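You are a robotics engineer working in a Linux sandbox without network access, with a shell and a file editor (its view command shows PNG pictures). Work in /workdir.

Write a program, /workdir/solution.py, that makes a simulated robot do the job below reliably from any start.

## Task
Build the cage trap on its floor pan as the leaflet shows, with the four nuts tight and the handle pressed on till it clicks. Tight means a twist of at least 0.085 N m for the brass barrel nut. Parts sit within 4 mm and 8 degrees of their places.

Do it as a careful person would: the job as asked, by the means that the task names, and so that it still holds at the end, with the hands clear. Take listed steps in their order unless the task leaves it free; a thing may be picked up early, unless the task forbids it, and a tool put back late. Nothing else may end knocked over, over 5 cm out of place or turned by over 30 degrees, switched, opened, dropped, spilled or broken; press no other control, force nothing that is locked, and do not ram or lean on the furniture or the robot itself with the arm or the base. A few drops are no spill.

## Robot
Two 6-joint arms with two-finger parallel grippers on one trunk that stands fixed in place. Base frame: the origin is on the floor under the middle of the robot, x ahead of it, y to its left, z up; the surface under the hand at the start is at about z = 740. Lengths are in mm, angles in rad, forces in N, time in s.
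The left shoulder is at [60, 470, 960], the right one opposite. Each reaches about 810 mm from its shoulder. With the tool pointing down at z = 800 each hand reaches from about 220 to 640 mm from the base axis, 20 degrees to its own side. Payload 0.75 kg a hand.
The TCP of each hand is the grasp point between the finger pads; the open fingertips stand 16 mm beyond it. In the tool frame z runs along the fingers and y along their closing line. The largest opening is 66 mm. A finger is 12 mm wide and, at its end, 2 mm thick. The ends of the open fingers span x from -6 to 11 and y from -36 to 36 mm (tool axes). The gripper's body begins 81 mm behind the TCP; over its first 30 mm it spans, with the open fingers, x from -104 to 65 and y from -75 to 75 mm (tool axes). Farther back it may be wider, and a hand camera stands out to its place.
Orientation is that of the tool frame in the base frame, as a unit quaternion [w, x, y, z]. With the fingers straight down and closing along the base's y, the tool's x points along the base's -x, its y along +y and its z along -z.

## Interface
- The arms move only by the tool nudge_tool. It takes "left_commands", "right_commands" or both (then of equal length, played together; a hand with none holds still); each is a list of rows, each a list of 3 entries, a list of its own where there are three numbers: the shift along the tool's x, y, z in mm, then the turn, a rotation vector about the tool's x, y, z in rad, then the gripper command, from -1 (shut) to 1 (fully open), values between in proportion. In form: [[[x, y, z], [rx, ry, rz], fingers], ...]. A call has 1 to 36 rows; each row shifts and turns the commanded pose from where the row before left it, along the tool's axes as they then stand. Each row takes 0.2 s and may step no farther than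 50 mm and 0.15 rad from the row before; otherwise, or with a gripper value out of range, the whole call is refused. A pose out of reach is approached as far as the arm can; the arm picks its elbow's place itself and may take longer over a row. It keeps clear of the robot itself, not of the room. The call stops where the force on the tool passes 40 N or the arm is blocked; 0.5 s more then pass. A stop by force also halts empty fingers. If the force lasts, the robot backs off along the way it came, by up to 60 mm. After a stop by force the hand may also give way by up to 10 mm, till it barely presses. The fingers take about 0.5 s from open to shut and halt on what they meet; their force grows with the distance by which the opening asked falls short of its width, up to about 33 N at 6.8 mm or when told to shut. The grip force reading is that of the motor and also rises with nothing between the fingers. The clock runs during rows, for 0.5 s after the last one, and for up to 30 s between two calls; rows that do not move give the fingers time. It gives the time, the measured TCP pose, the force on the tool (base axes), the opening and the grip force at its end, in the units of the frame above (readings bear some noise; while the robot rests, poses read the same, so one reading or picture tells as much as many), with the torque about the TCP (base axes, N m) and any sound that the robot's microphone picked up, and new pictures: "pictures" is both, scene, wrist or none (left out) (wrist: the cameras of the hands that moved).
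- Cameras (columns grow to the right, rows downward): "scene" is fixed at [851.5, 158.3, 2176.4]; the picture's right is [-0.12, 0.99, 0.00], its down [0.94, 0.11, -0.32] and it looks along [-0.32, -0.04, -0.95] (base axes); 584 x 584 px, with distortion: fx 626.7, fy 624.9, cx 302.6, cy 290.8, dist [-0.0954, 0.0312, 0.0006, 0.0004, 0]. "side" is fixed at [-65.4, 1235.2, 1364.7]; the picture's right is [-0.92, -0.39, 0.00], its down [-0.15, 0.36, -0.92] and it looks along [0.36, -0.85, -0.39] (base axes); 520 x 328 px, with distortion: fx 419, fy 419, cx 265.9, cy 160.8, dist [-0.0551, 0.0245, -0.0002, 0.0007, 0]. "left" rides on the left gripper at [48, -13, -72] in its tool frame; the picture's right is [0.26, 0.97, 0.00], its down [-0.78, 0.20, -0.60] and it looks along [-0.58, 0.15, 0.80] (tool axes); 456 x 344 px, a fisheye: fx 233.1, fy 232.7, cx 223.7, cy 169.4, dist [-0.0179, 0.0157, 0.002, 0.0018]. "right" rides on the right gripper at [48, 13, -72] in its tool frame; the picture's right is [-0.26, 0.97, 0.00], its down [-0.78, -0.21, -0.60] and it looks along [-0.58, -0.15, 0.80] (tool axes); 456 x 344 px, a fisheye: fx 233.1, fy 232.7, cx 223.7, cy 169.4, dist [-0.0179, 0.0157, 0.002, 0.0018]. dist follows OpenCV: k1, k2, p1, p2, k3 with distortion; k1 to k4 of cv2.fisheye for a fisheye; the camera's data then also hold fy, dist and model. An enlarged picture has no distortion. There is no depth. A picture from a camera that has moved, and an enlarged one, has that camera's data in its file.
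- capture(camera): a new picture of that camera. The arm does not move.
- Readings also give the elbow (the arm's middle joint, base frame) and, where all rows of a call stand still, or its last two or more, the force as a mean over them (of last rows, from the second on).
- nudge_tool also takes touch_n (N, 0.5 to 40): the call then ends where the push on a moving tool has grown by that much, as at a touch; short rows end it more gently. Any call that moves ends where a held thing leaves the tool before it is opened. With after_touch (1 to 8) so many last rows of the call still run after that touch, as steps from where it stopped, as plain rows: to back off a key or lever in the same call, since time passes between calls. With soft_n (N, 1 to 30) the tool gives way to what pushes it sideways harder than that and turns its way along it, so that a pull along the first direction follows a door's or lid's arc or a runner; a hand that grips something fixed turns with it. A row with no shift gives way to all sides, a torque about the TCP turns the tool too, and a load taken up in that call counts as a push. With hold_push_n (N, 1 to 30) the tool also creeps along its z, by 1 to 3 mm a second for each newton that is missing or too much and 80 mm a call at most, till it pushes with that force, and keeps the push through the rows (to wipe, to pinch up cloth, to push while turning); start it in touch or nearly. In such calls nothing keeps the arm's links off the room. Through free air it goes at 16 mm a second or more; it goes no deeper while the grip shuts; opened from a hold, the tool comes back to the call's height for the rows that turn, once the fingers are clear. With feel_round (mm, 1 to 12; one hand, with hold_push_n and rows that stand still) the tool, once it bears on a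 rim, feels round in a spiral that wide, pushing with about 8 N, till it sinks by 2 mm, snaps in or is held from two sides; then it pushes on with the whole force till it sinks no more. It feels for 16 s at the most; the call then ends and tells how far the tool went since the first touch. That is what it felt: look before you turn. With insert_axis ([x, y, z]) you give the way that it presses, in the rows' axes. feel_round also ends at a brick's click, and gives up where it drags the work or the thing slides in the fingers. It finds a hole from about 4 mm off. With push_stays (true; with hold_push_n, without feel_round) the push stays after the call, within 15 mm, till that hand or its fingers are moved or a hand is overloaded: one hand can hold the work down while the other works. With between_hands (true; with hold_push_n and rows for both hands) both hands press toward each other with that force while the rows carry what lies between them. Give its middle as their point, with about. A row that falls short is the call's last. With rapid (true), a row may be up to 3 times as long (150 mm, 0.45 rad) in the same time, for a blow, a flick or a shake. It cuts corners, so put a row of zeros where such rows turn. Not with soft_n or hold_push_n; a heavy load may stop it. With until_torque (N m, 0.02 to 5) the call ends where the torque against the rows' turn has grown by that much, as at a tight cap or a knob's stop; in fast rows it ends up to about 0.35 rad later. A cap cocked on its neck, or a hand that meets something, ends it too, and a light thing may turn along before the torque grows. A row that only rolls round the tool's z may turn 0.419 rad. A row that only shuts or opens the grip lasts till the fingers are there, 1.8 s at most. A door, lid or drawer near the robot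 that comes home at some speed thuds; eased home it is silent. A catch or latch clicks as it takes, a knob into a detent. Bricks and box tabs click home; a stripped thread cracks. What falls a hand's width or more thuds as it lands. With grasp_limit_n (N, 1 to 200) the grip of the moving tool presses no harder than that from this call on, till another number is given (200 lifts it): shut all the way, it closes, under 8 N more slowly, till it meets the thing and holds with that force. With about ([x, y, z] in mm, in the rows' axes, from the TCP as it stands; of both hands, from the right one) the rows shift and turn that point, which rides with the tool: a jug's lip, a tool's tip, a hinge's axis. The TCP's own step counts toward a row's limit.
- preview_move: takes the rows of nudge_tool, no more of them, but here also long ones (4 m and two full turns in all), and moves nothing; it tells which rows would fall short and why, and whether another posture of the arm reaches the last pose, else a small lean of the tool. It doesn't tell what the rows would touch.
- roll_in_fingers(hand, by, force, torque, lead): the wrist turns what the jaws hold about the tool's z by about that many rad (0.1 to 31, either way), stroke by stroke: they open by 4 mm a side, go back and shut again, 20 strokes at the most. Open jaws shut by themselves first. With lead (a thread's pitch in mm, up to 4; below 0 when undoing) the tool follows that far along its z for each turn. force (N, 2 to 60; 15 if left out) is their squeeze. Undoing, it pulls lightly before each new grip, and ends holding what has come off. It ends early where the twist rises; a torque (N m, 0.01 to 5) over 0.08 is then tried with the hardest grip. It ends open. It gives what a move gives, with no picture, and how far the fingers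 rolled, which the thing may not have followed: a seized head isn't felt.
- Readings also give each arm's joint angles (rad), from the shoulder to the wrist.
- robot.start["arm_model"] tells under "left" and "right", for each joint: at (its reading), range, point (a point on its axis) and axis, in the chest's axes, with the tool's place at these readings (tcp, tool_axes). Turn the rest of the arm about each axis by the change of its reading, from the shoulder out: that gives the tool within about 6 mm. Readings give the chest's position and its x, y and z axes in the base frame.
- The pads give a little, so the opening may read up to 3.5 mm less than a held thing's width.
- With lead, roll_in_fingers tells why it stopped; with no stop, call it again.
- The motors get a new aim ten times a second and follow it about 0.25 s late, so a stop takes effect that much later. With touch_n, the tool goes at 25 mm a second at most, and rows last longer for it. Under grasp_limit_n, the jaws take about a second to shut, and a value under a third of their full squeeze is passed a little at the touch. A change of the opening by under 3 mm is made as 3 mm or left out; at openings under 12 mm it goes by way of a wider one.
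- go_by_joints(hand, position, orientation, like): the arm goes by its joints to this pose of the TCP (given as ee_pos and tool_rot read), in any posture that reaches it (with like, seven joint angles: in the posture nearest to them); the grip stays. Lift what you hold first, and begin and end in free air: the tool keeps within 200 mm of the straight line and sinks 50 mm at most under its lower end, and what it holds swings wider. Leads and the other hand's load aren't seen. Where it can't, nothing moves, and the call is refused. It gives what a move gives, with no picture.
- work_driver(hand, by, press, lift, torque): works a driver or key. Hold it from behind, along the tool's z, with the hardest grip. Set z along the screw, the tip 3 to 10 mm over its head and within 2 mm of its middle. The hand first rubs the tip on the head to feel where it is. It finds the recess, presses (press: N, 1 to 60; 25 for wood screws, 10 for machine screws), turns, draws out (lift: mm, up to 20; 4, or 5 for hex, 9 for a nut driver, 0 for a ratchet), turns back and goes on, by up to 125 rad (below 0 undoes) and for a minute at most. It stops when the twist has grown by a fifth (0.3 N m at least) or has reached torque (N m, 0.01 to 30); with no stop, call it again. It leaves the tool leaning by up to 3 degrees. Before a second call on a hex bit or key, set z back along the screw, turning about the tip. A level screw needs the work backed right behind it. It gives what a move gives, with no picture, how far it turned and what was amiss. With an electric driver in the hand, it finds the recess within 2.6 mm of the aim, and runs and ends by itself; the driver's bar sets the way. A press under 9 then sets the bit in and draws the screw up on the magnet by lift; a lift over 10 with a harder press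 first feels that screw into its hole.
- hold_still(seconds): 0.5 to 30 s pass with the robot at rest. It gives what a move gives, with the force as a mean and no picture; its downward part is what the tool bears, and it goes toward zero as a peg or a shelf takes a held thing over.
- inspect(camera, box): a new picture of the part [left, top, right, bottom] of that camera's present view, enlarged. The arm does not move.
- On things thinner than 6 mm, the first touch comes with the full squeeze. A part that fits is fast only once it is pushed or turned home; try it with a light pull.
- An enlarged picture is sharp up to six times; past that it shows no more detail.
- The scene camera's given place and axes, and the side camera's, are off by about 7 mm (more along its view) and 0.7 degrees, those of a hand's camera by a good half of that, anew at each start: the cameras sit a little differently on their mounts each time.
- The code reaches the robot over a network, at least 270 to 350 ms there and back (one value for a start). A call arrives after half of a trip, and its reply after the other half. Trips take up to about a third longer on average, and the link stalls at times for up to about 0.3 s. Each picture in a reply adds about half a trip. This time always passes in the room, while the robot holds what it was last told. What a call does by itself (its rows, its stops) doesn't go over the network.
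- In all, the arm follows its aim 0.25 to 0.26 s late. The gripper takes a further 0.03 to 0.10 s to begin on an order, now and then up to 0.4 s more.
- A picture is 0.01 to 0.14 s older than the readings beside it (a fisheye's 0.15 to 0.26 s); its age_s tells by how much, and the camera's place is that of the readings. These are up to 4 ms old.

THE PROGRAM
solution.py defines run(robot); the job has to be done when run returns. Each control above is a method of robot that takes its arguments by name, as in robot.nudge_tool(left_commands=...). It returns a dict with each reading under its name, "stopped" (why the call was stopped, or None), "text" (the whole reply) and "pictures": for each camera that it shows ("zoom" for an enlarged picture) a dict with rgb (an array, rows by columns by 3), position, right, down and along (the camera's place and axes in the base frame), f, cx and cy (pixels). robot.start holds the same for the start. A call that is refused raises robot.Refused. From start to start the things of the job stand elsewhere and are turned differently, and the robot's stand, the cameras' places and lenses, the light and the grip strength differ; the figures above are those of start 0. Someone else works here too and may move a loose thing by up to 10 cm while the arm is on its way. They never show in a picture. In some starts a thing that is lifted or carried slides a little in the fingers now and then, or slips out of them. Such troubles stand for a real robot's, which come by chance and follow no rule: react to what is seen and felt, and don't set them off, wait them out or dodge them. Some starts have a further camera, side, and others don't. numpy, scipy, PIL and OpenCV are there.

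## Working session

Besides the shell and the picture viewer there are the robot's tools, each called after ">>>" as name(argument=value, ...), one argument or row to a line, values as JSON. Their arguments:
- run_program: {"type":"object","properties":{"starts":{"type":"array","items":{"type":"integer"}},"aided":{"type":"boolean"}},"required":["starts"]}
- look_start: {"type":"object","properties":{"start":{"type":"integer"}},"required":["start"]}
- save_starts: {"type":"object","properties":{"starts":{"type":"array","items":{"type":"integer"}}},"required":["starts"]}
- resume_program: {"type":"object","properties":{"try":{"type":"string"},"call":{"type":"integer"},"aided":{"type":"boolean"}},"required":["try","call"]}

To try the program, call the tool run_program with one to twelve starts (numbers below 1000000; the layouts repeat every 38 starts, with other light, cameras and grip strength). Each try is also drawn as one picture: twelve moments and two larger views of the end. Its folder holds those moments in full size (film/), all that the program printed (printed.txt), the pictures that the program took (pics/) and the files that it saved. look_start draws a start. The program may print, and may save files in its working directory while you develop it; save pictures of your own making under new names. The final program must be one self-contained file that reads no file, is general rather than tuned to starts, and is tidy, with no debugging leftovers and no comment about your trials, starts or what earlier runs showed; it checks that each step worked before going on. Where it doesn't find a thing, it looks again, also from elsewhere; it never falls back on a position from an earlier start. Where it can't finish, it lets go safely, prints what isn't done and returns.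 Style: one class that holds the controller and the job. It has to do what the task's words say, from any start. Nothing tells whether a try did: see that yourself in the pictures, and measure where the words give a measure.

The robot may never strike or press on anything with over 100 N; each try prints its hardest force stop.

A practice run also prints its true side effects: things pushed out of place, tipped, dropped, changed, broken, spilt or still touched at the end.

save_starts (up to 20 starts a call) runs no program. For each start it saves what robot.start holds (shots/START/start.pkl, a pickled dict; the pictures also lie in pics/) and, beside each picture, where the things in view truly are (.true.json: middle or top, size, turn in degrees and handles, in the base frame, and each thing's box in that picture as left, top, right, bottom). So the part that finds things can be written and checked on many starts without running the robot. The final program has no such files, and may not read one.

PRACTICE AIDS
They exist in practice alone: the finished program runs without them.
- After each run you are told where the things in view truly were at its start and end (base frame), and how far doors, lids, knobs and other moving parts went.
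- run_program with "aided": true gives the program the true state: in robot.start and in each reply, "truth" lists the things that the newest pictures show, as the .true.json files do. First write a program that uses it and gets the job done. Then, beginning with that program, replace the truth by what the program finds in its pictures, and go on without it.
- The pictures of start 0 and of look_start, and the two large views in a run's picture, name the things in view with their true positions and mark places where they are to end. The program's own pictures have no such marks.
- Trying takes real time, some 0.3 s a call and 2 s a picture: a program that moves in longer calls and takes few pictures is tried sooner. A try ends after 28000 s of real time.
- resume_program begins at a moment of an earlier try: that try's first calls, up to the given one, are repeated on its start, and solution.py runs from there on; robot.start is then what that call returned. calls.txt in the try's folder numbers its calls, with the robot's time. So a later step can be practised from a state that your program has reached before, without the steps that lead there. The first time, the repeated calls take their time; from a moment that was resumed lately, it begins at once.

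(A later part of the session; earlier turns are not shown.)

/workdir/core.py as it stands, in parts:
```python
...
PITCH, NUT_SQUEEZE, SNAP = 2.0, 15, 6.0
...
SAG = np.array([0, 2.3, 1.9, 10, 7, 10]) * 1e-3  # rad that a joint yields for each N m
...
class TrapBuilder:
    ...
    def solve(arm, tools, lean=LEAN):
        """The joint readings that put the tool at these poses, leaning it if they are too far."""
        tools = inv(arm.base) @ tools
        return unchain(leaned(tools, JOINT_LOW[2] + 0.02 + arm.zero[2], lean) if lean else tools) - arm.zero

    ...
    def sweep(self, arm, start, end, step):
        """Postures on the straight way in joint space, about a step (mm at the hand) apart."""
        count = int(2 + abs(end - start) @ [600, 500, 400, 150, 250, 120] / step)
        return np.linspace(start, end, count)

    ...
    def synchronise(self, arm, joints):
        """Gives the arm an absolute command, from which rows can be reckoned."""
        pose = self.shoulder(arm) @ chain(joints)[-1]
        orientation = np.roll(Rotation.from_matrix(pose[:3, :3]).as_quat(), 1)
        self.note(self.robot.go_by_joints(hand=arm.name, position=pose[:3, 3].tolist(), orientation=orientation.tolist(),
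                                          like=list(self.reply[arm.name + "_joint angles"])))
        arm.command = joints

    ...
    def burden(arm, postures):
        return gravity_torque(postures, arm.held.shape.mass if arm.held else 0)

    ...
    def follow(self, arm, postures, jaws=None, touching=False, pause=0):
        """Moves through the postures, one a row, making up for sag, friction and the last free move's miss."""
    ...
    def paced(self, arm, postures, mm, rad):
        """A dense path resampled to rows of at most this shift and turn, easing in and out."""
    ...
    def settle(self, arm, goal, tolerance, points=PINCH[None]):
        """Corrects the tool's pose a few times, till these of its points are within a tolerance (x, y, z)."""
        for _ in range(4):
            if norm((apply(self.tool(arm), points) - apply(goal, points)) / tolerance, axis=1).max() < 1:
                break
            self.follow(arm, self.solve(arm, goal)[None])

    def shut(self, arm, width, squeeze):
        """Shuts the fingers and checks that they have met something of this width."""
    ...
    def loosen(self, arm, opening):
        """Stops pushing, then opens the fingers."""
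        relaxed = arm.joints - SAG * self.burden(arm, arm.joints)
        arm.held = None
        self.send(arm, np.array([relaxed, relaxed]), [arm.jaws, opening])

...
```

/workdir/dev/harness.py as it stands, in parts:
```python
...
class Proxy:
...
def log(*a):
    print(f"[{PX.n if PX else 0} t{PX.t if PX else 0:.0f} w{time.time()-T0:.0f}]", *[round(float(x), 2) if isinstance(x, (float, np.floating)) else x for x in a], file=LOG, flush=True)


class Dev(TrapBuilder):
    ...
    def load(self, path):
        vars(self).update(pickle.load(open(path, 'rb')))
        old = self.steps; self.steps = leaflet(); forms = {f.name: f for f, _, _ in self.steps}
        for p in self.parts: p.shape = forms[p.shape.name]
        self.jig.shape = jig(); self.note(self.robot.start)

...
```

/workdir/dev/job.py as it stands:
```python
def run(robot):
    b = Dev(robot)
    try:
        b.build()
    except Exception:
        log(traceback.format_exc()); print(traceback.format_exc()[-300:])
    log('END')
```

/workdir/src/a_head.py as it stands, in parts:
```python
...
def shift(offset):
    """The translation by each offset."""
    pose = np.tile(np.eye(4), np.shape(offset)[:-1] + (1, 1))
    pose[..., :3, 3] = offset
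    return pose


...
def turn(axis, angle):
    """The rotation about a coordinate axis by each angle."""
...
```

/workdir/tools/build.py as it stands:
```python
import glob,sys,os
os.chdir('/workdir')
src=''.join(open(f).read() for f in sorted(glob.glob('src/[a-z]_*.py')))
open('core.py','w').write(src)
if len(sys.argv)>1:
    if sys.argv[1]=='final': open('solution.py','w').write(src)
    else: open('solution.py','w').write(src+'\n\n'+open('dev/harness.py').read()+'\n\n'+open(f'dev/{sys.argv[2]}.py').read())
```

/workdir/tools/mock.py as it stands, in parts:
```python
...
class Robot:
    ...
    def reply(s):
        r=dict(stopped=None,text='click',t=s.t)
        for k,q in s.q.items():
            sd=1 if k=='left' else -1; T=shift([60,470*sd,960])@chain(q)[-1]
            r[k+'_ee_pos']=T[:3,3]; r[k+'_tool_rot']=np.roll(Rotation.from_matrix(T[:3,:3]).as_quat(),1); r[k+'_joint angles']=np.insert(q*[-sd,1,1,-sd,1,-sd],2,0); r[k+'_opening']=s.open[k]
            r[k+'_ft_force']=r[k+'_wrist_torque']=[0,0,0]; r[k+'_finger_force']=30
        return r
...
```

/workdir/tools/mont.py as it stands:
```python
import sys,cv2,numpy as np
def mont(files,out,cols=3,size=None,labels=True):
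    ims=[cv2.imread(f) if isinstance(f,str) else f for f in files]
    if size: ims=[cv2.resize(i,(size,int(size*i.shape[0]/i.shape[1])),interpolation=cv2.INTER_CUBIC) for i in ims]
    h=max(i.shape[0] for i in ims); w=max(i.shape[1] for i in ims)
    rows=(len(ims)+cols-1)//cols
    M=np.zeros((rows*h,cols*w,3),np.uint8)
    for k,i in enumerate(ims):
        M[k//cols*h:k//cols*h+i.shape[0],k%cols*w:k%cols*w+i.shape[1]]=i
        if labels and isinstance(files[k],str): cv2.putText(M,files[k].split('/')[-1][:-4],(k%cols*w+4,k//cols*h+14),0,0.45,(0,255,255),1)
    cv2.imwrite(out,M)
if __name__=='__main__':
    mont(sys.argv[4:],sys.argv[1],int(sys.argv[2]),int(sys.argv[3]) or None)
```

```bash
cd /workdir && awk -F'[][ ]' '$2>=150' runs/015_start15/log.txt | grep -v 'settle\|register'| cut -c1-200 | head -40; grep 'observe take\|RECOVER' runs/015_start8/log.txt | cut -c1-200; d=runs/015_start15/dbg; e=runs/015_start8/dbg; python3 tools/mont.py v/m.png 4 400 $d/*take.jpg $e/*take.jpg; d=runs/015_start0/dbg; python3 tools/mont.py v/m2.png 2 800 $d/0275* $d/0283* $d/0298* $d/0209*
```

```text
[151 t252 w331] observe tighten nut True match 0.51 0.51 274 step [-0.16 -0.57 -0.67  1.33 -4.36  0.73] at [-50.38 108.76 120.75] true [-51. 110. 120.]
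[153 t256 w335] shut left (14, 15) 12.4 11.3 F [ 2.9 -2.3  0.5] [-0.01 -0.01 -0.02]
[154 t260 w346]     l tighten 16 at [-51.78 109.98 122.79] miss [ 0.2 -0.   2.3 -0.6  2.3  2.8] F [ 0.  -0.1  3.1] [0.17 0.13 0.03] o 12.4
[156 t266 w353]     l tighten 16 at [-50.02 108.58 122.81] miss [ 2.  -1.4  0.8 -4.1 -3.6 -0.2] F [ 3.3 -2.7 -0.1] [0.04 0.09 0.01] o 28.4
[158 t266 w356] observe tighten nut True match 0.5 0.52 267 step [  0.11   0.1   -0.77  10.5  -12.48  -0.69] at [-50.27 108.86 119.98] true [-51. 109. 119.]
[160 t270 w360] shut left (14, 15) 12.8 14.3 F [ 2.6 -2.  -0.2] [-0.06 -0.14 -0.03]
[161 t274 w371]     l tighten 16 at [-49.65 110.32 121.4 ] miss [ 2.3  0.3  0.9 -1.9 -3.7  8. ] F [ 3.6 -3.9 -0.1] [0.09 0.08 0.06] o 13.0
[163 t280 w379]     l tighten 16 at [-49.89 110.18 122.6 ] miss [ 2.1  0.2  0.6 -4.4 -3.4 -0.6] F [ 2.5 -2.9 -0.2] [0.04 0.04 0.  ] o 27.9
[165 t280 w382] observe tighten nut True match 0.5 0.48 258 step [  0.12   0.87  -0.53 -11.31   8.55   0.78] at [-50.16 109.73 119.46] true [-51. 111. 119.]
[167 t284 w386] shut left (14, 15) 13.1 14.8 F [ 2.7 -2.1 -0.6] [ 0.06  0.13 -0.03]
[168 t288 w396]     l tighten 16 at [-54.41 114.12 125.63] miss [-2.4  4.1  5.1  6.7  7.9  5.6] F [-10.5   8.9   8.7] [ 0.07 -0.04  0.04] o 5.6
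[170 t291 w401]     l glide<tighten 4 at [-53.84 114.09 154.5 ] miss [ 0.6 -0.4 -1.2  0.1  0.1 -1. ] F [-0.7  0.5 -2.9] [-0.08 -0.06 -0.02] o 28.4
[170 t291 w401] saved nut
[171 t296 w404]     l traverse<travel<<module> 16 at [-53.48 110.44 149.76] miss [ 1.5  0.4 -1.7  1.   2.6 -2.8] F [-2.1  1.2  0.2] [ 0.07  0.09 -0.01] o 28.4
[172 t297 w405]     l glide<<module><_run_code 4 at [-53.37 109.61 121.81] miss [ 1.6 -0.4  0.3  1.8  0.6 -2.7] F [ 0.8 -0.3  1.5] [0.06 0.08 0.  ] o 28.4
[176 t325 w447] ROLL ['t: 325.3', 'stops so far: 1, the hardest at 43 N', 'fingers rolled: 2.496', 'strokes: 3']
[179 t331 w453]     l glide<back_off<<module> 5 at [-51.62 107.53 166.25] miss [-0.8  0.4  0.4 -4.9 -0.7  0.5] F [ 1.3  0.3 -2.5] [-0.08 -0.06  0.02] o 27.4
[180 t334 w455]     l traverse<travel<park 12 at [-159.38  532.89  250.85] miss [ 0.8 -0.1  1.9  4.8 -7.3 -0.3] F [2.3 1.5 1. ] [ 0.03 -0.08 -0.01] o 66.1
[180 t334 w455] ===== nut [ -52.  -110.   116.3]
[180 t334 w456] PLAN nut right pinch [ 0.  0. 10.] z [ 0.12 -0.   -0.99] ->  [ -52.  -110.   116.3] [ 0.09  0.09 -0.99] q [ 0.87  0.67  1.11 -0.01  1.22  0.02] cpu 0.14
[181 t337 w458]     r traverse<travel<take 10 at [-120.36 -133.14   55.5 ] miss [-0.   0.1  1.4  2.8 -2.   5. ] F [ 0.  -0.5  0.9] [-0.06  0.06 -0.02] o 34.0
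[182 t337 w460] observe take nut True match 0.44 0.56 107 step [   5.08   -1.11   -8.02    1.4    10.93 -141.38] at [-109.77 -134.37   -0.54] true [-115. -133.    8.]
[183 t340 w462]     r glide<take 4 at [-112.23 -134.53   25.42] miss [ 0.3 -0.6 -0.9 -1.9  0.   0.4] F [-1.9 -3.   0.3] [ 0.04 -0.01  0.02] o 34.0
[184 t341 w464]     r glide<take 4 at [-108.87 -133.12    5.83] miss [ 0.9  1.2  4.4  3.3 -3.2  0.2] F [-4.5 -3.7 11. ] [-0.33  0.24 -0.05] o 34.6
[190 t348 w488] shut right (14, 200) 26.5 0.1 F [-0.6 -1.3 -0.9] [-0.02 -0.01  0.  ]
[190 t348 w488] RECOVER RuntimeError: the right arm was stopped: stopped in row 1 (right hand): the force on the tool passed its limit at 40 N (the readings are from after the stop); the commanded pos
[190 t348 w488] PLAN nut right pinch [ 0.  0. 10.] z [-0.22  0.13 -0.97] ->  [ -52.  -110.   116.3] [ 0.13  0.22 -0.97] q [ 0.85  0.57  1.31  0.06  0.99 -0.29] cpu 0.32
[191 t353 w494]     r traverse<travel<take 18 at [ -40.73 -394.57   52.36] miss [-0.9 -0.7 -0.6  0.4  2.2  1.7] F [1.7 0.9 1.4] [-0.05  0.09  0.03] o 34.4
[192 t353 w497] observe take nut True match 0.52 0.65 106 step [ -4.31   4.06  -7.61  -1.74   2.49 117.79] at [ -54.21 -384.09   -0.1 ] true [-124. -406.    8.]
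[193 t355 w498]     r glide<take 4 at [ -47.38 -386.43   26.32] miss [ 0.8  0.1  0.3 -4.4 -2.5  1.2] F [0.8 1.5 0.8] [-0.04  0.06 -0.01] o 34.4
[194 t356 w501]     r glide<take 4 at [ -51.82 -385.28    6.61] miss [ 2.4 -1.2  4.7  2.3 -3.5  3.4] F [-2.2 -1.7 18.7] [ 0.08 -0.06  0.04] o 33.7
[199 t362 w518] RECOVER RuntimeError: the right arm was stopped: stopped in row 1 (right hand): the force on the tool passed its limit at 45 N (the readings are from after the stop); the commanded pos
[199 t362 w535] RECOVER RuntimeError: there is no way to bring the nut to its place
[199 t362 w555] RECOVER RuntimeError: there is no way to bring the nut to its place
[199 t362 w576] RECOVER RuntimeError: there is no way to bring the nut to its place
[199 t362 w596] FAILED there is no way to bring the nut to its place
[200 t396 w615]     r traverse<travel<<module> 15 at [ -56.54 -110.41  148.87] miss [-1.5 -0.4 -2.6 -4.9  2.2  5. ] F [-4.4 -5.5 -1. ] [ 0.07 -0.02  0.03] o 28.4
[201 t398 w617]     r glide<<module><_run_code 4 at [ -54.7  -109.01  122.43] miss [ 0.3  1.   0.9 -1.5 -0.1  1.3] F [1.4 1.2 0.7] [-0.05  0.04  0.02] o 28.4
[206 t426 w647] ROLL ['t: 425.8', 'stops so far: 3, the hardest at 45 N', 'fingers rolled: 2.496', 'strokes: 3']
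[209 t430 w651]     r glide<back_off<<module> 5 at [ -52.58 -109.6   147.45] miss [-0.8 -0.6 -1.5 -5.8  4.9  0.9] F [ 0.1  0.5 -1.7] [-0.03 -0.1   0.  ] o 27.5
[73 t121 w144] observe take nut True match 0.48 0.51 118 step [-0.18  0.3   0.46 -8.55 -7.06 13.42] at [-123.83 -348.99    7.96] true [-168. -293.    8.]
[165 t314 w437] observe take nut True match 0.46 0.65 94 step [  0.75   0.41  -8.91 -25.58   9.04 -11.3 ] at [-167.31 -292.74   -0.97] true [-168. -293.    8.]
[170 t321 w451] RECOVER RuntimeError: the right arm was stopped: stopped in row 1 (right hand): the force on the tool passed its limit at 42 N (the readings are from after the stop); the commanded pos
[172 t325 w458] observe take nut True match 0.46 0.63 108 step [-5.17  0.71 -6.59 -0.58  0.73 65.54] at [ -45.21 -260.27    1.24] true [ -40. -261.    8.]
[180 t335 w482] RECOVER RuntimeError: the right arm was stopped: stopped in row 1 (right hand): the force on the tool passed its limit at 40 N (the readings are from after the stop); the commanded pos
[182 t340 w496] observe take nut True match 0.51 0.61 105 step [ 4.71  0.69 -7.8  -0.62  7.03 24.13] at [-120.23  -15.26   -0.14] true [-125.  -16.    8.]
[190 t350 w521] RECOVER RuntimeError: the right arm was stopped: stopped in row 1 (right hand): the force on the tool passed its limit at 40 N (the readings are from after the stop); the commanded pos
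[190 t350 w546] RECOVER RuntimeError: there is no way to bring the nut to its place
[190 t350 w573] RECOVER RuntimeError: there is no way to bring the nut to its place
```

View /workdir/v/m.png

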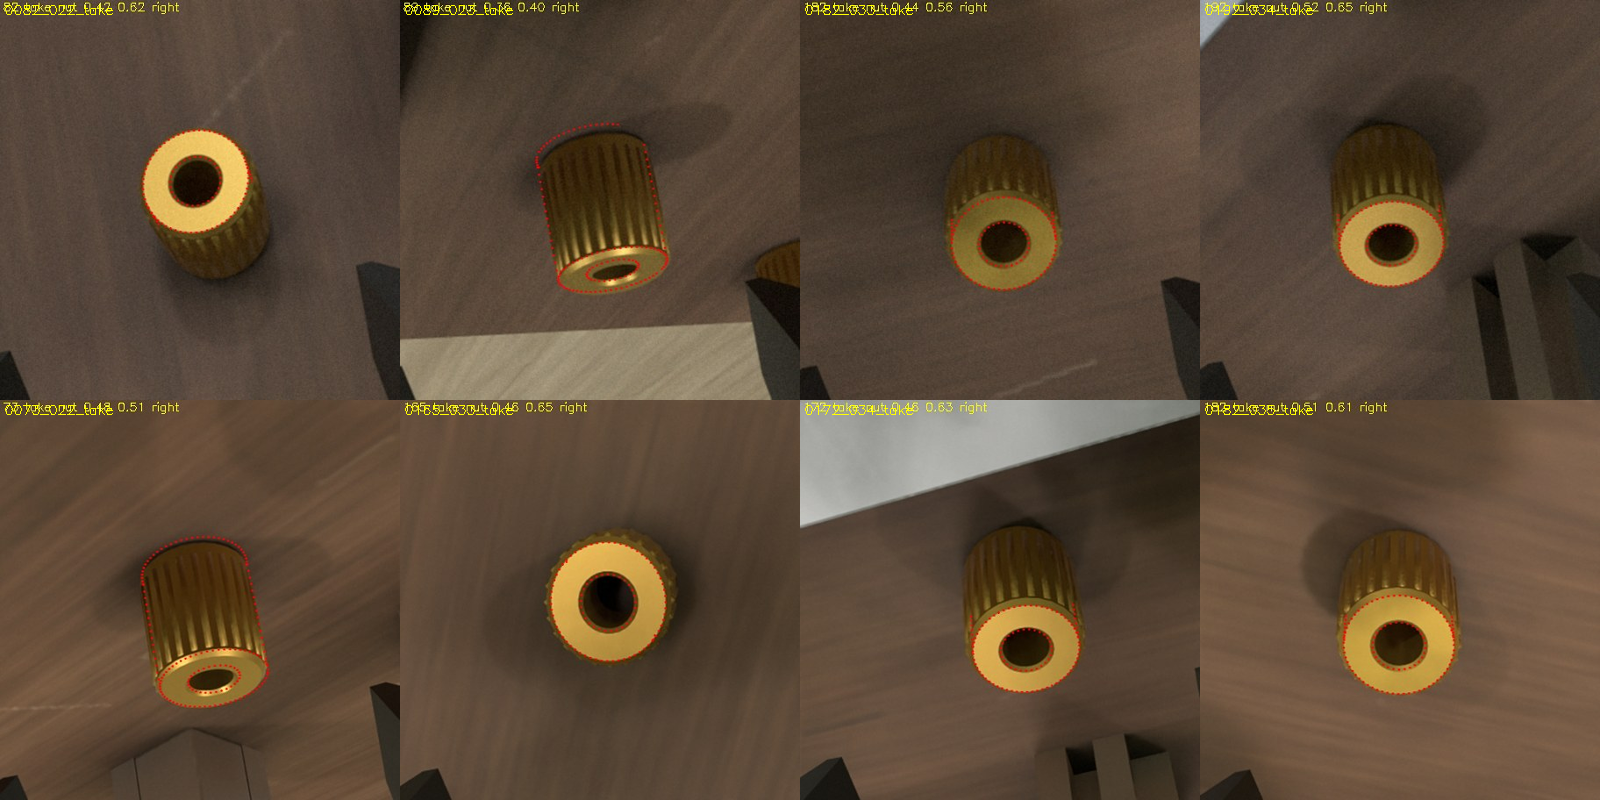

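View /workdir/v/m2.png

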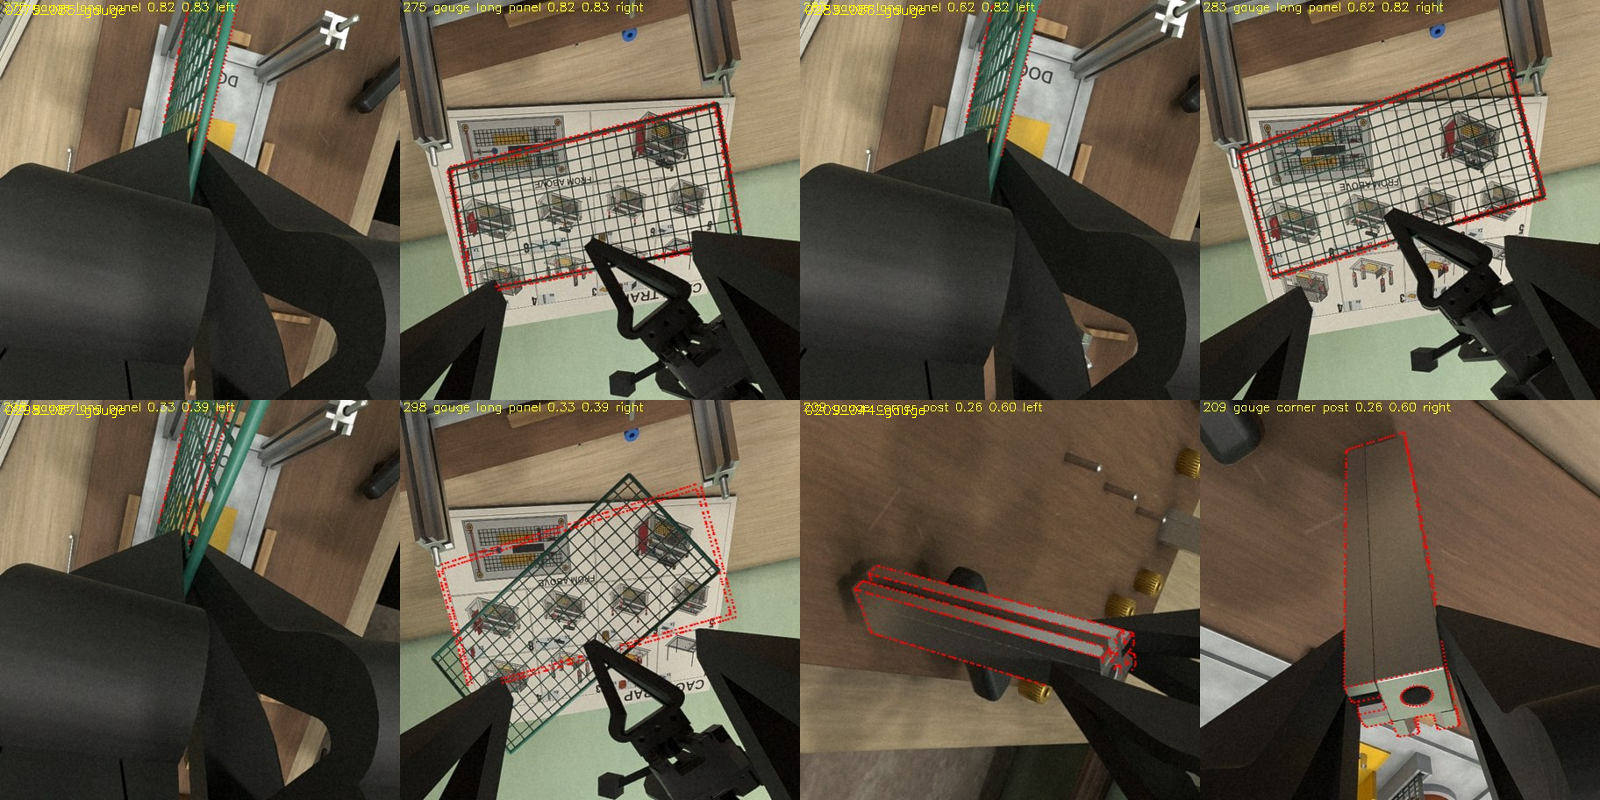

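```bash
cd /workdir
awk -F'[][ ]' '$2>=76 && $2<=125' runs/015_start8/log.txt | grep -v 'settle\|register'| cut -c1-200 | head -36; grep -n '^17[3-6]' runs/015_start15/replies.txt | cut -c1-300; sed -n '163,172p' runs/015_start15/calls.txt | cut -c1-150; ls runs/015_start15/state
cat > dev/e5.py <<'EOF'
def run(robot):
    b = Dev.__new__(Dev)
    global PX
    PX = b.robot = Proxy(robot)
    try:
        b.load('/workdir/runs/015_start15/state/0170_nut.pkl')
        a = b.arms[0]; b.synchronise(a, a.joints - SAG * b.burden(a, a.joints))
        def nut():
            t = min((t for t in PX.truth if 'nut' in t['name']), key=lambda t: norm(np.array(t['centre']) - [418, 170, 877]))
            return {k: v for k, v in t.items() if k not in ('box', 'name', 'size')}
        for F, n, step in ((5, 22, .25), (8, 7, .12), (12, 7, .12), (18, 7, .12), (25, 7, .12), (200, 10, .12)):
            T0 = shift([-52, 110, 119.5]); G = turn(Y, np.pi) @ shift([-2, 0, -11])
            yaw = min(np.arange(0, 6.3, .1), key=lambda y: abs(b.solve(a, T0 @ turn(Z, y) @ G)[5] + (2.8 if F == 5 else -1.5)))
            b.follow(a, b.paced(a, b.sweep(a, a.joints, b.solve(a, T0 @ turn(Z, yaw) @ G), 10), 20, .3), 28); b.settle(a, T0 @ turn(Z, yaw) @ G, 1)
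            b.shut(a, 14, F)
            for k in range(1, n + 1):
                b.follow(a, b.solve(a, T0 @ turn(Z, yaw - k * step) @ G)[None], touching=True)
                r = b.robot.hold_still(seconds=1.0)
                log('TW', F, round(k * step, 2), r['left_wrist_torque'], b.reply['left_wrist_torque'][2], 'lag', (a.command[5] - a.joints[5]) * 1e3, r['left_opening'], r['left_finger_force'], nut())
            b.loosen(a, 28); log('OPEN', nut())
    except Exception:
        log(traceback.format_exc()); print(traceback.format_exc()[-300:])
EOF
python3 tools/build.py dev e5
```

```text
[76 t126 w147] shut right (14, 200) 12.1 33.1 F [-1.2  0.3  1.4] [-0.09 -0.05 -0.03]
[77 t127 w148]     r glide 3 at [-121.83 -349.17   24.21] miss [ 1.2  0.1 -1.2  3.8 -4.5  3.8] F [ 1.6  1.5 -2.4] [0.06 0.   0.01] o 12.1 part [-122.46 -348.78   13.73]
[78 t132 w154]     r traverse<travel<put 21 at [-53.57 110.45 148.95] miss [-2.  -0.3  1.5 -1.1 -2.8  0.9] F [-3.5 -6.3 -0.4] [-0.05 -0.02  0.  ] o 12.1 part [-53.98 109.69 138.48]
[79 t135 w157]     l traverse<watch<put 9 at [ -6.05 260.47 245.41] miss [ 0.8 -2.7 -1.9  2.2  5.1  0.2] F [-4.3  0.6 -0.3] [ 0.07 -0.03  0.05] o 66.0
[81 t135 w160] observe gauge nut True match 0.54 0.53 218 step [ -0.05   2.31   0.84 -15.88  12.11  -1.31] at [-54.01 112.44 147.51] true [-125.  -16.    8.]
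[82 t138 w162]     r glide<lower<put 4 at [-49.62 109.12 135.86] miss [ 1.2  0.1  1.  -0.4  3.7  1. ] F [ 4.8  6.4 -2. ] [-0.12  0.02  0.01] o 12.1 part [-50.79 110.08 126.05]
[84 t140 w164]     r glide<lower<put 2 at [-51.11 109.68 131.77] miss [-0.2  0.6  2.6  3.8 -4.4 -0.1] F [-1.1 -1.3  4.5] [-0.15  0.06  0.04] o 12.1 part [-52.2  110.68 121.95]
[85 t144 w171]     r feel_round<lower<put 13 at [-52.12 107.89 127.43] miss [-1.3 -1.2 -1.3 -2.5  1.9  1.1] F [-2.  -2.3  0.6] [0.   0.   0.01] o 12.1 part [-53.28 108.82 117.62]
[86 t145 w174]     r glide<lower<put 2 at [-52.25 108.36 125.95] miss [-1.4 -0.7  2.6  0.1  6.2  0.8] F [-3.8 -6.4  2.9] [-0.18  0.2  -0.01] o 12.1 part [-53.45 109.32 116.14]
[88 t148 w177]     r glide<back_off<put 5 at [-66.09  83.82 162.31] miss [0.1 0.1 1.3 4.  1.4 3.1] F [3.8 6.  0.4] [-0.12  0.02  0.03] o 24.2
[90 t148 w180] observe put nut True match 0.5 0.52 269 step [  0.16  -0.02  -0.35 -25.67  15.42  -0.77] at [-51.84 109.98 123.95] true [-125.  -16.    8.]
[91 t154 w183]     r traverse<travel<park<make_way 18 at [-157.86 -534.26  250.06] miss [ 2.4 -1.3  1.1 -1.7 -1.8 -1.4] F [ 2.7 -1.   0.3] [ 0.03 -0.1  -0.01] o 66.0
[92 t158 w185]     l traverse<travel<tighten 14 at [-52.05 108.97 149.65] miss [-0.  -1.  -1.9  1.3 -0.1 -0.9] F [-0.2  0.7  1.2] [ 0.04  0.08 -0.04] o 27.9
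[93 t162 w188]     r traverse<watch<tighten 14 at [-18.87 -34.68 204.73] miss [-5.  -1.9 -1.2 -1.9  2.4  2. ] F [-2.7 -3.2 -0.7] [-0.06  0.04  0.11] o 66.0
[94 t163 w189]     l glide<tighten 4 at [-52.74 110.77 127.64] miss [-0.7  0.8  1.2 -5.1 -0.8 -2.4] F [ 0.3 -1.2  1.4] [0.08 0.06 0.  ] o 27.9
[99 t170 w195] shut left (14, 8) 12.7 7.8 F [ 3.3 -2.8  0.1] [ 0.03  0.02 -0.02]
[100 t174 w203]     l tighten 15 at [-50.03 110.57 123.96] miss [2.  0.6 0.2 2.1 0.5 6.3] F [ 4.6 -3.8 -0.4] [ 0.09  0.08 -0.01] o 12.7
[102 t179 w208]     l tighten 15 at [-50.65 109.56 126.03] miss [ 1.3 -0.4  0.8 -5.3 -0.8 -1.1] F [ 3.4 -3.7 -0.3] [ 0.1   0.06 -0.02] o 27.6
[104 t179 w211] observe tighten nut True match 0.47 0.49 285 step [ 1.1   0.48 -0.35 -1.8  -8.69  0.61] at [-50.74 110.46 123.6 ] true [-125.  -16.    8.]
[105 t182 w214] shut left (14, 8) 13.3 8.9 F [ 5.4 -5.3  0.3] [0.1  0.07 0.  ]
[106 t186 w226]     l tighten 15 at [-51.01 110.   125.22] miss [ 1.   0.   1.8 -2.9 -1.3  9. ] F [ 3.1 -2.4 -0.2] [ 0.03 -0.03 -0.01] o 13.3
[108 t192 w231]     l tighten 15 at [-51.71 109.26 126.05] miss [ 0.3 -0.7  1.1 -5.2 -1.2 -6.6] F [ 3.8 -3.  -0.6] [-0.01 -0.01  0.  ] o 28.2
[110 t192 w234] observe tighten nut True match 0.47 0.43 280 step [ -1.26  -0.8   -0.27  11.32 -11.16  -0.72] at [-52.   109.66 123.33] true [-125.  -16.    8.]
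[111 t195 w237] shut left (14, 8) 13.3 8.1 F [ 2.9 -3.2 -0.2] [0.06 0.04 0.01]
[112 t199 w248]     l tighten 15 at [-51.4  109.85 124.62] miss [ 0.6 -0.1  1.5 -5.3 -2.6  4.8] F [ 3.3 -4.9  0.4] [0.09 0.02 0.01] o 12.7
[114 t204 w254]     l tighten 15 at [-51.29 109.7  124.74] miss [ 0.7 -0.3  0.1 -3.7 -0.6 -4.3] F [ 5.1 -4.1 -0.9] [ 0.04  0.04 -0.03] o 27.6
[116 t204 w257] observe tighten nut True match 0.48 0.48 277 step [ 0.11 -0.36 -0.47  1.82  3.29 -0.41] at [-51.89 109.31 122.86] true [-125.  -16.    8.]
[117 t208 w261] shut left (14, 8) 13.3 8.8 F [ 3.5 -2.2 -0.1] [-0.03  0.04  0.02]
[118 t212 w271]     l tighten 15 at [-50.82 109.56 124.19] miss [ 1.2 -0.4  1.5 -5.5 -1.8  8.2] F [ 2.5 -2.1 -0.2] [ 0.   -0.08  0.01] o 13.3
[120 t217 w277]     l tighten 15 at [-51.35 111.06 124.45] miss [ 0.7  1.1  0.3 -4.1  3.7 -2.9] F [ 3.4 -3.4 -0.4] [ 0.12  0.02 -0.01] o 28.2
[122 t217 w280] observe tighten nut True match 0.48 0.47 281 step [  0.24   0.31  -0.92  -2.31 -13.36  -0.64] at [-51.65 109.62 121.94] true [-125.  -16.    8.]
[123 t220 w284] shut left (14, 8) 13.3 8.1 F [ 4.2 -2.9  0.1] [ 0.07  0.04 -0.04]
[124 t224 w296]     l tighten 15 at [-51.84 111.   124.34] miss [ 0.2  1.   2.6 -4.2 -1.8  4.1] F [ 1.4 -2.4  2.4] [0.11 0.08 0.02] o 12.7
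173:173 nudge_tool t=298.2 left joints allow a turn about the tool's z of: [3.84, -2.269] | stops so far: 1, the hardest at 43 N
174:174 nudge_tool t=299.3 left joints allow a turn about the tool's z of: [3.84, -2.269] | stops so far: 1, the hardest at 43 N
175:175 nudge_tool t=300.3 left joints allow a turn about the tool's z of: [3.84, -2.269] | stops so far: 1, the hardest at 43 N
176:176 roll_in_fingers t=325.3 stops so far: 1, the hardest at 43 N | fingers rolled: 2.496 | strokes: 3
163 280.0 s nudge_tool
164 280.3 s inspect
165 280.8 s inspect
166 282.1 s nudge_tool
167 284.2 s nudge_tool
168 288.3 s nudge_tool
169 289.7 s nudge_tool
170 291.3 s nudge_tool
171 295.6 s nudge_tool
172 297.2 s nudge_tool
0080_prep.pkl
0170_nut.pkl
```

>>> resume_program(
  try="015_start15",
  call=165,
  aided=true,
)

```text
start 15: the program ran to its end; ended at 491 s after 141 calls; force stops 1, the hardest at 43 N; side effects: none; picture: runs/016_start15/film.png
truly, at the start (base frame, mm): yellow treadle middle [325.0, 182.0, 778.0], turned -90.0 degrees; orange bait cup middle [589.0, 101.0, 771.0], turned 55.0 degrees; grooved corner post middle [388.0, -143.0, 810.0], turned -90.0 degrees; grooved corner post middle [388.0, -205.0, 810.0], turned -90.0 degrees; grooved corner post middle [388.0, -267.0, 810.0], turned -90.0 degrees; grooved corner post middle [388.0, -329.0, 810.0], turned -90.0 degrees; long green side panel middle [555.0, 360.0, 808.0], turned -90.0 degrees; long green side panel middle [490.0, 360.0, 808.0], turned -90.0 degrees; green end panel middle [365.0, 445.0, 808.0], turned 0.0 degrees; low grey bait guard middle [365.0, 375.0, 789.0], turned 0.0 degrees; red drop shutter middle [365.0, 302.0, 825.0], turned 0.0 degrees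; trap roof middle [515.0, -240.0, 786.0], turned -90.0 degrees; blue trigger lever middle [282.0, 321.0, 766.0], turned -80.0 degrees; brass barrel nut middle [355.0, -73.0, 766.0], turned 13.0 degrees; brass barrel nut middle [297.0, -314.0, 766.0], turned 47.0 degrees; brass barrel nut middle [346.0, -346.0, 766.0], turned 36.0 degrees
truly, at the end (base frame, mm): yellow treadle middle [325.0, 182.0, 778.0], turned -90.0 degrees; orange bait cup middle [589.0, 101.0, 771.0], turned 55.0 degrees; grooved corner post middle [388.0, -143.0, 810.0], turned -90.0 degrees; grooved corner post middle [388.0, -205.0, 810.0], turned -90.0 degrees; grooved corner post middle [388.0, -267.0, 810.0], turned -90.0 degrees; grooved corner post middle [388.0, -329.0, 810.0], turned -90.0 degrees; long green side panel middle [555.0, 360.0, 808.0], turned -90.0 degrees; long green side panel middle [490.0, 360.0, 808.0], turned -90.0 degrees; green end panel middle [365.0, 445.0, 808.0], turned 0.0 degrees; low grey bait guard middle [365.0, 375.0, 789.0], turned 0.0 degrees; red drop shutter middle [365.0, 300.0, 825.0], turned 0.0 degrees; trap roof middle [515.0, -240.0, 786.0], turned -90.0 degrees; blue trigger lever middle [282.0, 321.0, 766.0], turned -81.0 degrees; brass barrel nut middle [355.0, -73.0, 766.0], turned 12.0 degrees; brass barrel nut middle [419.0, 171.0, 877.0], turned 169.0 degrees; brass barrel nut middle [346.0, -346.0, 766.0], turned 36.0 degrees
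```

```bash
cd /workdir; grep 'TW\|OPEN\|SOUND\|shut' runs/016_start15/log.txt | sed 's/"//g; s/centre//; s/^\[[0-9]* t[0-9]* w[0-9]*\]//' | cut -c1-150;  awk -F'[][ ]' '$2>=140 && $2<=160' runs/015_start8/log.txt | grep -v 'settle\|register'| cut -c1-200
```

```text
 shut left (14, 5) 13.3 7.2 F [-2.   1.7 -0.3] [-0.1  -0.1   0.02]
 TW 5 0.25 [0.02, -0.06, 0.02] 0.05 lag 12.41 12.8 5.1 {'': [418.0, 170.0, 877.0], 'yaw': 170.0, 'tilt': 0, 'foot_top_z': [869.0, 885.0]}
 TW 5 0.5 [0.03, 0.02, 0.02] 0.03 lag 2.87 13.5 6.0 {'': [418.0, 170.0, 877.0], 'yaw': 170.0, 'tilt': 0, 'foot_top_z': [869.0, 885.0]}
 TW 5 0.75 [0.03, 0.0, -0.06] 0.05 lag 3.73 13.3 5.8 {'': [418.0, 170.0, 877.0], 'yaw': 170.0, 'tilt': 0, 'foot_top_z': [869.0, 885.0]}
 TW 5 1.0 [-0.02, -0.09, 0.03] 0.0 lag 8.61 12.8 3.6 {'': [418.0, 170.0, 877.0], 'yaw': 170.0, 'tilt': 0, 'foot_top_z': [869.0, 885.0]}
 TW 5 1.25 [0.01, -0.02, 0.01] 0.03 lag 10.64 13.3 5.7 {'': [417.0, 170.0, 877.0], 'yaw': 170.0, 'tilt': 0, 'foot_top_z': [869.0, 885.0]}
 TW 5 1.5 [-0.06, -0.13, 0.0] 0.03 lag 2.81 13.5 6.4 {'': [417.0, 170.0, 877.0], 'yaw': 170.0, 'tilt': 0, 'foot_top_z': [869.0, 885.0]}
 TW 5 1.75 [-0.07, -0.08, 0.03] 0.01 lag 5.22 12.8 4.4 {'': [417.0, 170.0, 877.0], 'yaw': 170.0, 'tilt': 0, 'foot_top_z': [869.0, 885.0]}
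 TW 5 2.0 [0.07, 0.08, 0.03] 0.06 lag 14.11 13.3 5.9 {'': [418.0, 171.0, 877.0], 'yaw': 170.0, 'tilt': 0, 'foot_top_z': [869.0, 885.0]}
 TW 5 2.25 [0.01, 0.03, 0.02] 0.02 lag 9.04 13.5 6.0 {'': [418.0, 170.0, 877.0], 'yaw': 170.0, 'tilt': 0, 'foot_top_z': [869.0, 885.0]}
 TW 5 2.5 [-0.09, -0.09, -0.02] -0.01 lag 5.96 13.0 4.7 {'': [418.0, 171.0, 877.0], 'yaw': 170.0, 'tilt': 0, 'foot_top_z': [869.0, 885.0]}
 TW 5 2.75 [-0.02, -0.11, 0.03] 0.05 lag 7.1 13.3 5.7 {'': [418.0, 171.0, 877.0], 'yaw': 170.0, 'tilt': 0, 'foot_top_z': [869.0, 885.0]}
 TW 5 3.0 [-0.01, 0.04, 0.06] 0.08 lag 10.86 13.5 6.4 {'': [418.0, 170.0, 877.0], 'yaw': 170.0, 'tilt': 0, 'foot_top_z': [869.0, 885.0]}
 TW 5 3.25 [0.03, 0.07, -0.02] -0.01 lag 1.0 13.1 5.0 {'': [418.0, 171.0, 877.0], 'yaw': 170.0, 'tilt': 0, 'foot_top_z': [869.0, 885.0]}
 TW 5 3.5 [0.0, 0.07, 0.01] 0.04 lag 11.41 13.1 5.4 {'': [417.0, 171.0, 877.0], 'yaw': 170.0, 'tilt': 0, 'foot_top_z': [869.0, 885.0]}
 TW 5 3.75 [0.01, 0.01, 0.01] 0.03 lag 8.77 13.5 6.2 {'': [417.0, 171.0, 877.0], 'yaw': 170.0, 'tilt': 0, 'foot_top_z': [869.0, 885.0]}
 TW 5 4.0 [0.06, 0.02, -0.03] -0.02 lag 1.63 13.1 5.3 {'': [417.0, 171.0, 877.0], 'yaw': 170.0, 'tilt': 0, 'foot_top_z': [869.0, 885.0]}
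 TW 5 4.25 [0.04, 0.12, 0.01] 0.08 lag 16.38 13.1 5.0 {'': [418.0, 171.0, 877.0], 'yaw': 170.0, 'tilt': 0, 'foot_top_z': [869.0, 885.0]}
 TW 5 4.5 [0.07, 0.05, -0.02] 0.06 lag 13.63 13.5 6.6 {'': [418.0, 171.0, 877.0], 'yaw': 170.0, 'tilt': 0, 'foot_top_z': [869.0, 885.0]}
 TW 5 4.75 [0.05, -0.03, -0.02] -0.02 lag 7.12 13.3 5.9 {'': [418.0, 171.0, 877.0], 'yaw': 170.0, 'tilt': 0, 'foot_top_z': [869.0, 885.0]}
 TW 5 5.0 [-0.02, -0.02, 0.03] 0.03 lag 15.13 13.0 4.6 {'': [418.0, 171.0, 877.0], 'yaw': 170.0, 'tilt': 0, 'foot_top_z': [869.0, 885.0]}
 TW 5 5.25 [0.03, 0.06, 0.03] 0.02 lag 7.55 13.5 6.6 {'': [418.0, 171.0, 877.0], 'yaw': 170.0, 'tilt': 0, 'foot_top_z': [869.0, 885.0]}
 TW 5 5.5 [-0.01, -0.12, -0.04] 0.01 lag 2.53 13.3 5.4 {'': [418.0, 171.0, 877.0], 'yaw': 170.0, 'tilt': 0, 'foot_top_z': [869.0, 885.0]}
 OPEN {'': [418.0, 171.0, 877.0], 'yaw': 170.0, 'tilt': 0, 'foot_top_z': [869.0, 885.0]}
 shut left (14, 8) 13.1 6.4 F [ 0.5 -0.2  0.2] [-0.01  0.    0.04]
 TW 8 0.12 [0.06, 0.08, 0.06] 0.03 lag 11.62 13.3 7.2 {'': [419.0, 171.0, 877.0], 'yaw': 169.0, 'tilt': 0, 'foot_top_z': [869.0, 885.0]}
 TW 8 0.24 [-0.01, 0.02, -0.04] 0.03 lag 11.98 13.5 7.6 {'': [419.0, 171.0, 877.0], 'yaw': 169.0, 'tilt': 0, 'foot_top_z': [869.0, 885.0]}
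 TW 8 0.36 [-0.04, -0.04, -0.01] 0.05 lag 13.09 13.3 7.2 {'': [419.0, 171.0, 877.0], 'yaw': 169.0, 'tilt': 0, 'foot_top_z': [869.0, 885.0]}
 TW 8 0.48 [0.1, 0.07, 0.03] -0.01 lag 6.92 13.1 6.8 {'': [419.0, 171.0, 877.0], 'yaw': 169.0, 'tilt': 0, 'foot_top_z': [869.0, 885.0]}
 TW 8 0.6 [0.06, 0.06, -0.03] 0.0 lag 5.38 12.8 5.5 {'': [419.0, 171.0, 877.0], 'yaw': 169.0, 'tilt': 0, 'foot_top_z': [869.0, 885.0]}
 TW 8 0.72 [-0.01, -0.04, 0.04] 0.05 lag 8.1 13.0 5.5 {'': [419.0, 171.0, 877.0], 'yaw': 169.0, 'tilt': 0, 'foot_top_z': [869.0, 885.0]}
 TW 8 0.84 [0.06, 0.03, 0.03] 0.05 lag 19.2 13.1 7.1 {'': [419.0, 171.0, 877.0], 'yaw': 169.0, 'tilt': 0, 'foot_top_z': [869.0, 885.0]}
 OPEN {'': [419.0, 171.0, 877.0], 'yaw': 170.0, 'tilt': 0, 'foot_top_z': [869.0, 885.0]}
 shut left (14, 12) 13.0 9.8 F [ 2.3 -1.9  0.3] [0.05 0.13 0.01]
 TW 12 0.12 [0.11, 0.11, 0.04] 0.08 lag 10.81 13.1 11.2 {'': [419.0, 170.0, 877.0], 'yaw': 169.0, 'tilt': 0, 'foot_top_z': [869.0, 885.0]}
 TW 12 0.24 [0.07, 0.07, 0.04] 0.08 lag 7.68 13.3 11.7 {'': [419.0, 170.0, 877.0], 'yaw': 169.0, 'tilt': 0, 'foot_top_z': [869.0, 885.0]}
 TW 12 0.36 [0.02, 0.07, 0.01] 0.07 lag 11.57 13.1 11.5 {'': [419.0, 170.0, 877.0], 'yaw': 169.0, 'tilt': 0, 'foot_top_z': [869.0, 885.0]}
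 TW 12 0.48 [0.05, 0.01, 0.04] 0.03 lag 2.5 13.0 10.8 {'': [419.0, 170.0, 877.0], 'yaw': 169.0, 'tilt': 0, 'foot_top_z': [869.0, 885.0]}
 TW 12 0.6 [0.01, -0.03, -0.03] -0.02 lag -1.34 12.6 10.0 {'': [419.0, 170.0, 877.0], 'yaw': 169.0, 'tilt': 0, 'foot_top_z': [869.0, 885.0]}
 TW 12 0.72 [0.13, 0.06, 0.08] 0.11 lag 19.9 12.6 10.9 {'': [419.0, 170.0, 877.0], 'yaw': 169.0, 'tilt': 0, 'foot_top_z': [869.0, 885.0]}
 TW 12 0.84 [-0.01, -0.05, 0.05] 0.06 lag 14.65 13.0 11.7 {'': [419.0, 170.0, 877.0], 'yaw': 169.0, 'tilt': 0, 'foot_top_z': [869.0, 885.0]}
 OPEN {'': [419.0, 170.0, 877.0], 'yaw': 170.0, 'tilt': 0, 'foot_top_z': [869.0, 885.0]}
 shut left (14, 18) 12.8 15.9 F [-2.5  1.9  0.4] [ 0.09 -0.04  0.03]
 TW 18 0.12 [-0.06, -0.06, 0.07] 0.11 lag 14.76 13.0 16.5 {'': [419.0, 171.0, 877.0], 'yaw': 169.0, 'tilt': 0, 'foot_top_z': [869.0, 885.0]}
 TW 18 0.24 [0.03, -0.02, 0.03] 0.09 lag 9.14 13.1 16.9 {'': [420.0, 171.0, 877.0], 'yaw': 169.0, 'tilt': 0, 'foot_top_z': [869.0, 885.0]}
 TW 18 0.36 [0.07, 0.16, 0.04] 0.05 lag 7.83 13.0 17.0 {'': [419.0, 171.0, 877.0], 'yaw': 169.0, 'tilt': 0, 'foot_top_z': [869.0, 885.0]}
 TW 18 0.48 [-0.13, -0.05, -0.02] 0.07 lag 9.83 12.8 16.6 {'': [420.0, 171.0, 877.0], 'yaw': 169.0, 'tilt': 0, 'foot_top_z': [869.0, 885.0]}
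 TW 18 0.6 [-0.04, -0.11, -0.01] 0.02 lag -1.13 12.4 16.4 {'': [420.0, 171.0, 877.0], 'yaw': 169.0, 'tilt': 0, 'foot_top_z': [869.0, 885.0]}
 TW 18 0.72 [0.04, 0.15, 0.09] 0.16 lag 26.88 12.4 16.0 {'': [419.0, 171.0, 877.0], 'yaw': 169.0, 'tilt': 0, 'foot_top_z': [869.0, 885.0]}
 TW 18 0.84 [0.02, 0.01, 0.1] 0.17 lag 24.85 12.8 17.5 {'': [419.0, 171.0, 877.0], 'yaw': 169.0, 'tilt': 0, 'foot_top_z': [869.0, 885.0]}
 OPEN {'': [419.0, 171.0, 877.0], 'yaw': 169.0, 'tilt': 0, 'foot_top_z': [869.0, 885.0]}
 shut left (14, 25) 12.4 23.6 F [-2.5  2.7 -0.3] [-0.01 -0.08 -0.01]
 TW 25 0.12 [-0.01, -0.01, 0.15] 0.15 lag 26.32 12.8 24.0 {'': [419.0, 171.0, 877.0], 'yaw': 169.0, 'tilt': 0, 'foot_top_z': [869.0, 885.0]}
 TW 25 0.24 [0.01, -0.02, 0.14] 0.14 lag 16.27 13.0 25.3 {'': [420.0, 171.0, 877.0], 'yaw': 169.0, 'tilt': 0, 'foot_top_z': [869.0, 885.0]}
 TW 25 0.36 [0.09, 0.15, 0.09] 0.13 lag 13.27 13.0 25.2 {'': [420.0, 171.0, 877.0], 'yaw': 169.0, 'tilt': 0, 'foot_top_z': [869.0, 885.0]}
 TW 25 0.48 [0.06, 0.11, 0.08] 0.05 lag 12.15 12.8 24.4 {'': [420.0, 171.0, 877.0], 'yaw': 169.0, 'tilt': 0, 'foot_top_z': [869.0, 885.0]}
 TW 25 0.6 [-0.03, -0.08, -0.01] 0.06 lag 8.03 12.2 22.5 {'': [419.0, 171.0, 877.0], 'yaw': 169.0, 'tilt': 0, 'foot_top_z': [869.0, 885.0]}
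 TW 25 0.72 [0.01, 0.13, 0.09] 0.19 lag 23.42 12.2 22.8 {'': [420.0, 171.0, 877.0], 'yaw': 169.0, 'tilt': 0, 'foot_top_z': [869.0, 885.0]}
 TW 25 0.84 [0.01, 0.05, 0.14] 0.14 lag 24.04 12.6 23.7 {'': [420.0, 171.0, 877.0], 'yaw': 169.0, 'tilt': 0, 'foot_top_z': [869.0, 885.0]}
 OPEN {'': [420.0, 171.0, 877.0], 'yaw': 169.0, 'tilt': 0, 'foot_top_z': [869.0, 885.0]}
 shut left (14, 200) 12.2 32.8 F [-2.5  3.2  0.5] [ 0.02 -0.08 -0.01]
 TW 200 0.12 [0.12, 0.18, 0.19] 0.23 lag 32.7 12.6 33.2 {'': [420.0, 171.0, 877.0], 'yaw': 169.0, 'tilt': 0, 'foot_top_z': [869.0, 885.0]}
 TW 200 0.24 [-0.02, 0.03, 0.11] 0.17 lag 20.55 12.8 32.9 {'': [420.0, 171.0, 877.0], 'yaw': 169.0, 'tilt': 0, 'foot_top_z': [869.0, 885.0]}
 TW 200 0.36 [0.02, -0.04, 0.08] 0.11 lag 17.84 12.8 33.1 {'': [420.0, 171.0, 877.0], 'yaw': 169.0, 'tilt': 0, 'foot_top_z': [869.0, 885.0]}
 TW 200 0.48 [-0.03, -0.04, 0.02] 0.04 lag 8.83 12.4 33.2 {'': [419.0, 171.0, 877.0], 'yaw': 169.0, 'tilt': 0, 'foot_top_z': [869.0, 885.0]}
 TW 200 0.6 [-0.08, -0.09, -0.03] 0.04 lag 12.11 12.1 33.1 {'': [419.0, 171.0, 877.0], 'yaw': 169.0, 'tilt': 0, 'foot_top_z': [869.0, 885.0]}
 TW 200 0.72 [0.06, -0.11, 0.11] 0.18 lag 25.16 12.1 33.2 {'': [420.0, 171.0, 877.0], 'yaw': 169.0, 'tilt': 0, 'foot_top_z': [869.0, 885.0]}
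 TW 200 0.84 [-0.16, -0.02, 0.21] 0.27 lag 33.22 12.4 33.1 {'': [420.0, 171.0, 877.0], 'yaw': 169.0, 'tilt': 0, 'foot_top_z': [869.0, 885.0]}
 TW 200 0.96 [-0.02, 0.09, 0.13] 0.24 lag 31.31 12.8 33.1 {'': [420.0, 171.0, 877.0], 'yaw': 169.0, 'tilt': 0, 'foot_top_z': [869.0, 885.0]}
 TW 200 1.08 [0.05, -0.03, 0.12] 0.15 lag 22.06 12.8 32.6 {'': [419.0, 171.0, 877.0], 'yaw': 169.0, 'tilt': 0, 'foot_top_z': [869.0, 885.0]}
 TW 200 1.2 [0.04, 0.1, 0.09] 0.1 lag 15.7 12.8 32.9 {'': [419.0, 171.0, 877.0], 'yaw': 169.0, 'tilt': 0, 'foot_top_z': [869.0, 885.0]}
 OPEN {'': [419.0, 171.0, 877.0], 'yaw': 169.0, 'tilt': 0, 'foot_top_z': [869.0, 885.0]}
[140 t255 w350] observe tighten nut True match 0.46 0.49 276 step [-0.1  -0.47 -0.71 -1.15 -3.09  0.27] at [-51.28 110.14 119.72] true [-125.  -16.    8.]
[141 t258 w354] shut left (14, 8) 13.3 9.2 F [ 3.  -1.9  0.7] [ 0.08  0.05 -0.01]
[142 t262 w363]     l tighten 15 at [-51.07 109.87 120.99] miss [ 0.9 -0.1  0.5 -6.1 -0.9  9.3] F [ 2.2 -3.1  0.1] [-0.07 -0.05  0.08] o 13.6
[144 t267 w370]     l tighten 15 at [-50.76 111.71 122.66] miss [ 1.2  1.7  0.7 -4.6 -0.3 -4. ] F [ 3.8 -3.2  0.1] [ 0.02  0.08 -0.04] o 28.2
[146 t267 w372] observe tighten nut True match 0.48 0.47 280 step [-0.84 -0.14 -0.25 -2.36  2.91 -0.42] at [-52.12 110.   119.47] true [-125.  -16.    8.]
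[149 t273 w379] shut left (14, 8) 13.3 8.6 F [-0.3 -0.3 -0.2] [-0.02 -0.09  0.01]
[150 t276 w387]     l tighten 15 at [-53.98 111.57 121.1 ] miss [-2.   1.6  0.6  3.3  7.7  3.5] F [ 0.  -0.9  0.2] [0.07 0.12 0.06] o 13.3
[152 t280 w391]     l glide<tighten 4 at [-51.4  114.24 150.49] miss [ 0.8  1.3 -0.7 -0.8  2.9  2.8] F [ 0.2 -0.9 -2.3] [-0.06 -0.08 -0.01] o 28.2
[152 t280 w391] saved nut
[153 t284 w394]     l traverse<travel<<module> 16 at [-53.76 111.31 150.13] miss [ 1.2  1.3 -1.4  1.2  1.2 -1.5] F [-3.   3.6 -0.2] [-0.02 -0.03  0.02] o 28.2
[154 t285 w398]     l glide<<module><_run_code 4 at [-53.91 108.92 123.76] miss [ 1.1 -1.1  2.3 -8.2 -2.2  0.5] F [0.  0.  0.8] [ 0.06  0.06 -0.03] o 28.2
[159 t303 w424] ROLL ['t: 302.8', 'fingers rolled: 0.646', 'strokes: 2', 'stopped: the twist at the wrist rose to the torque asked for']
```

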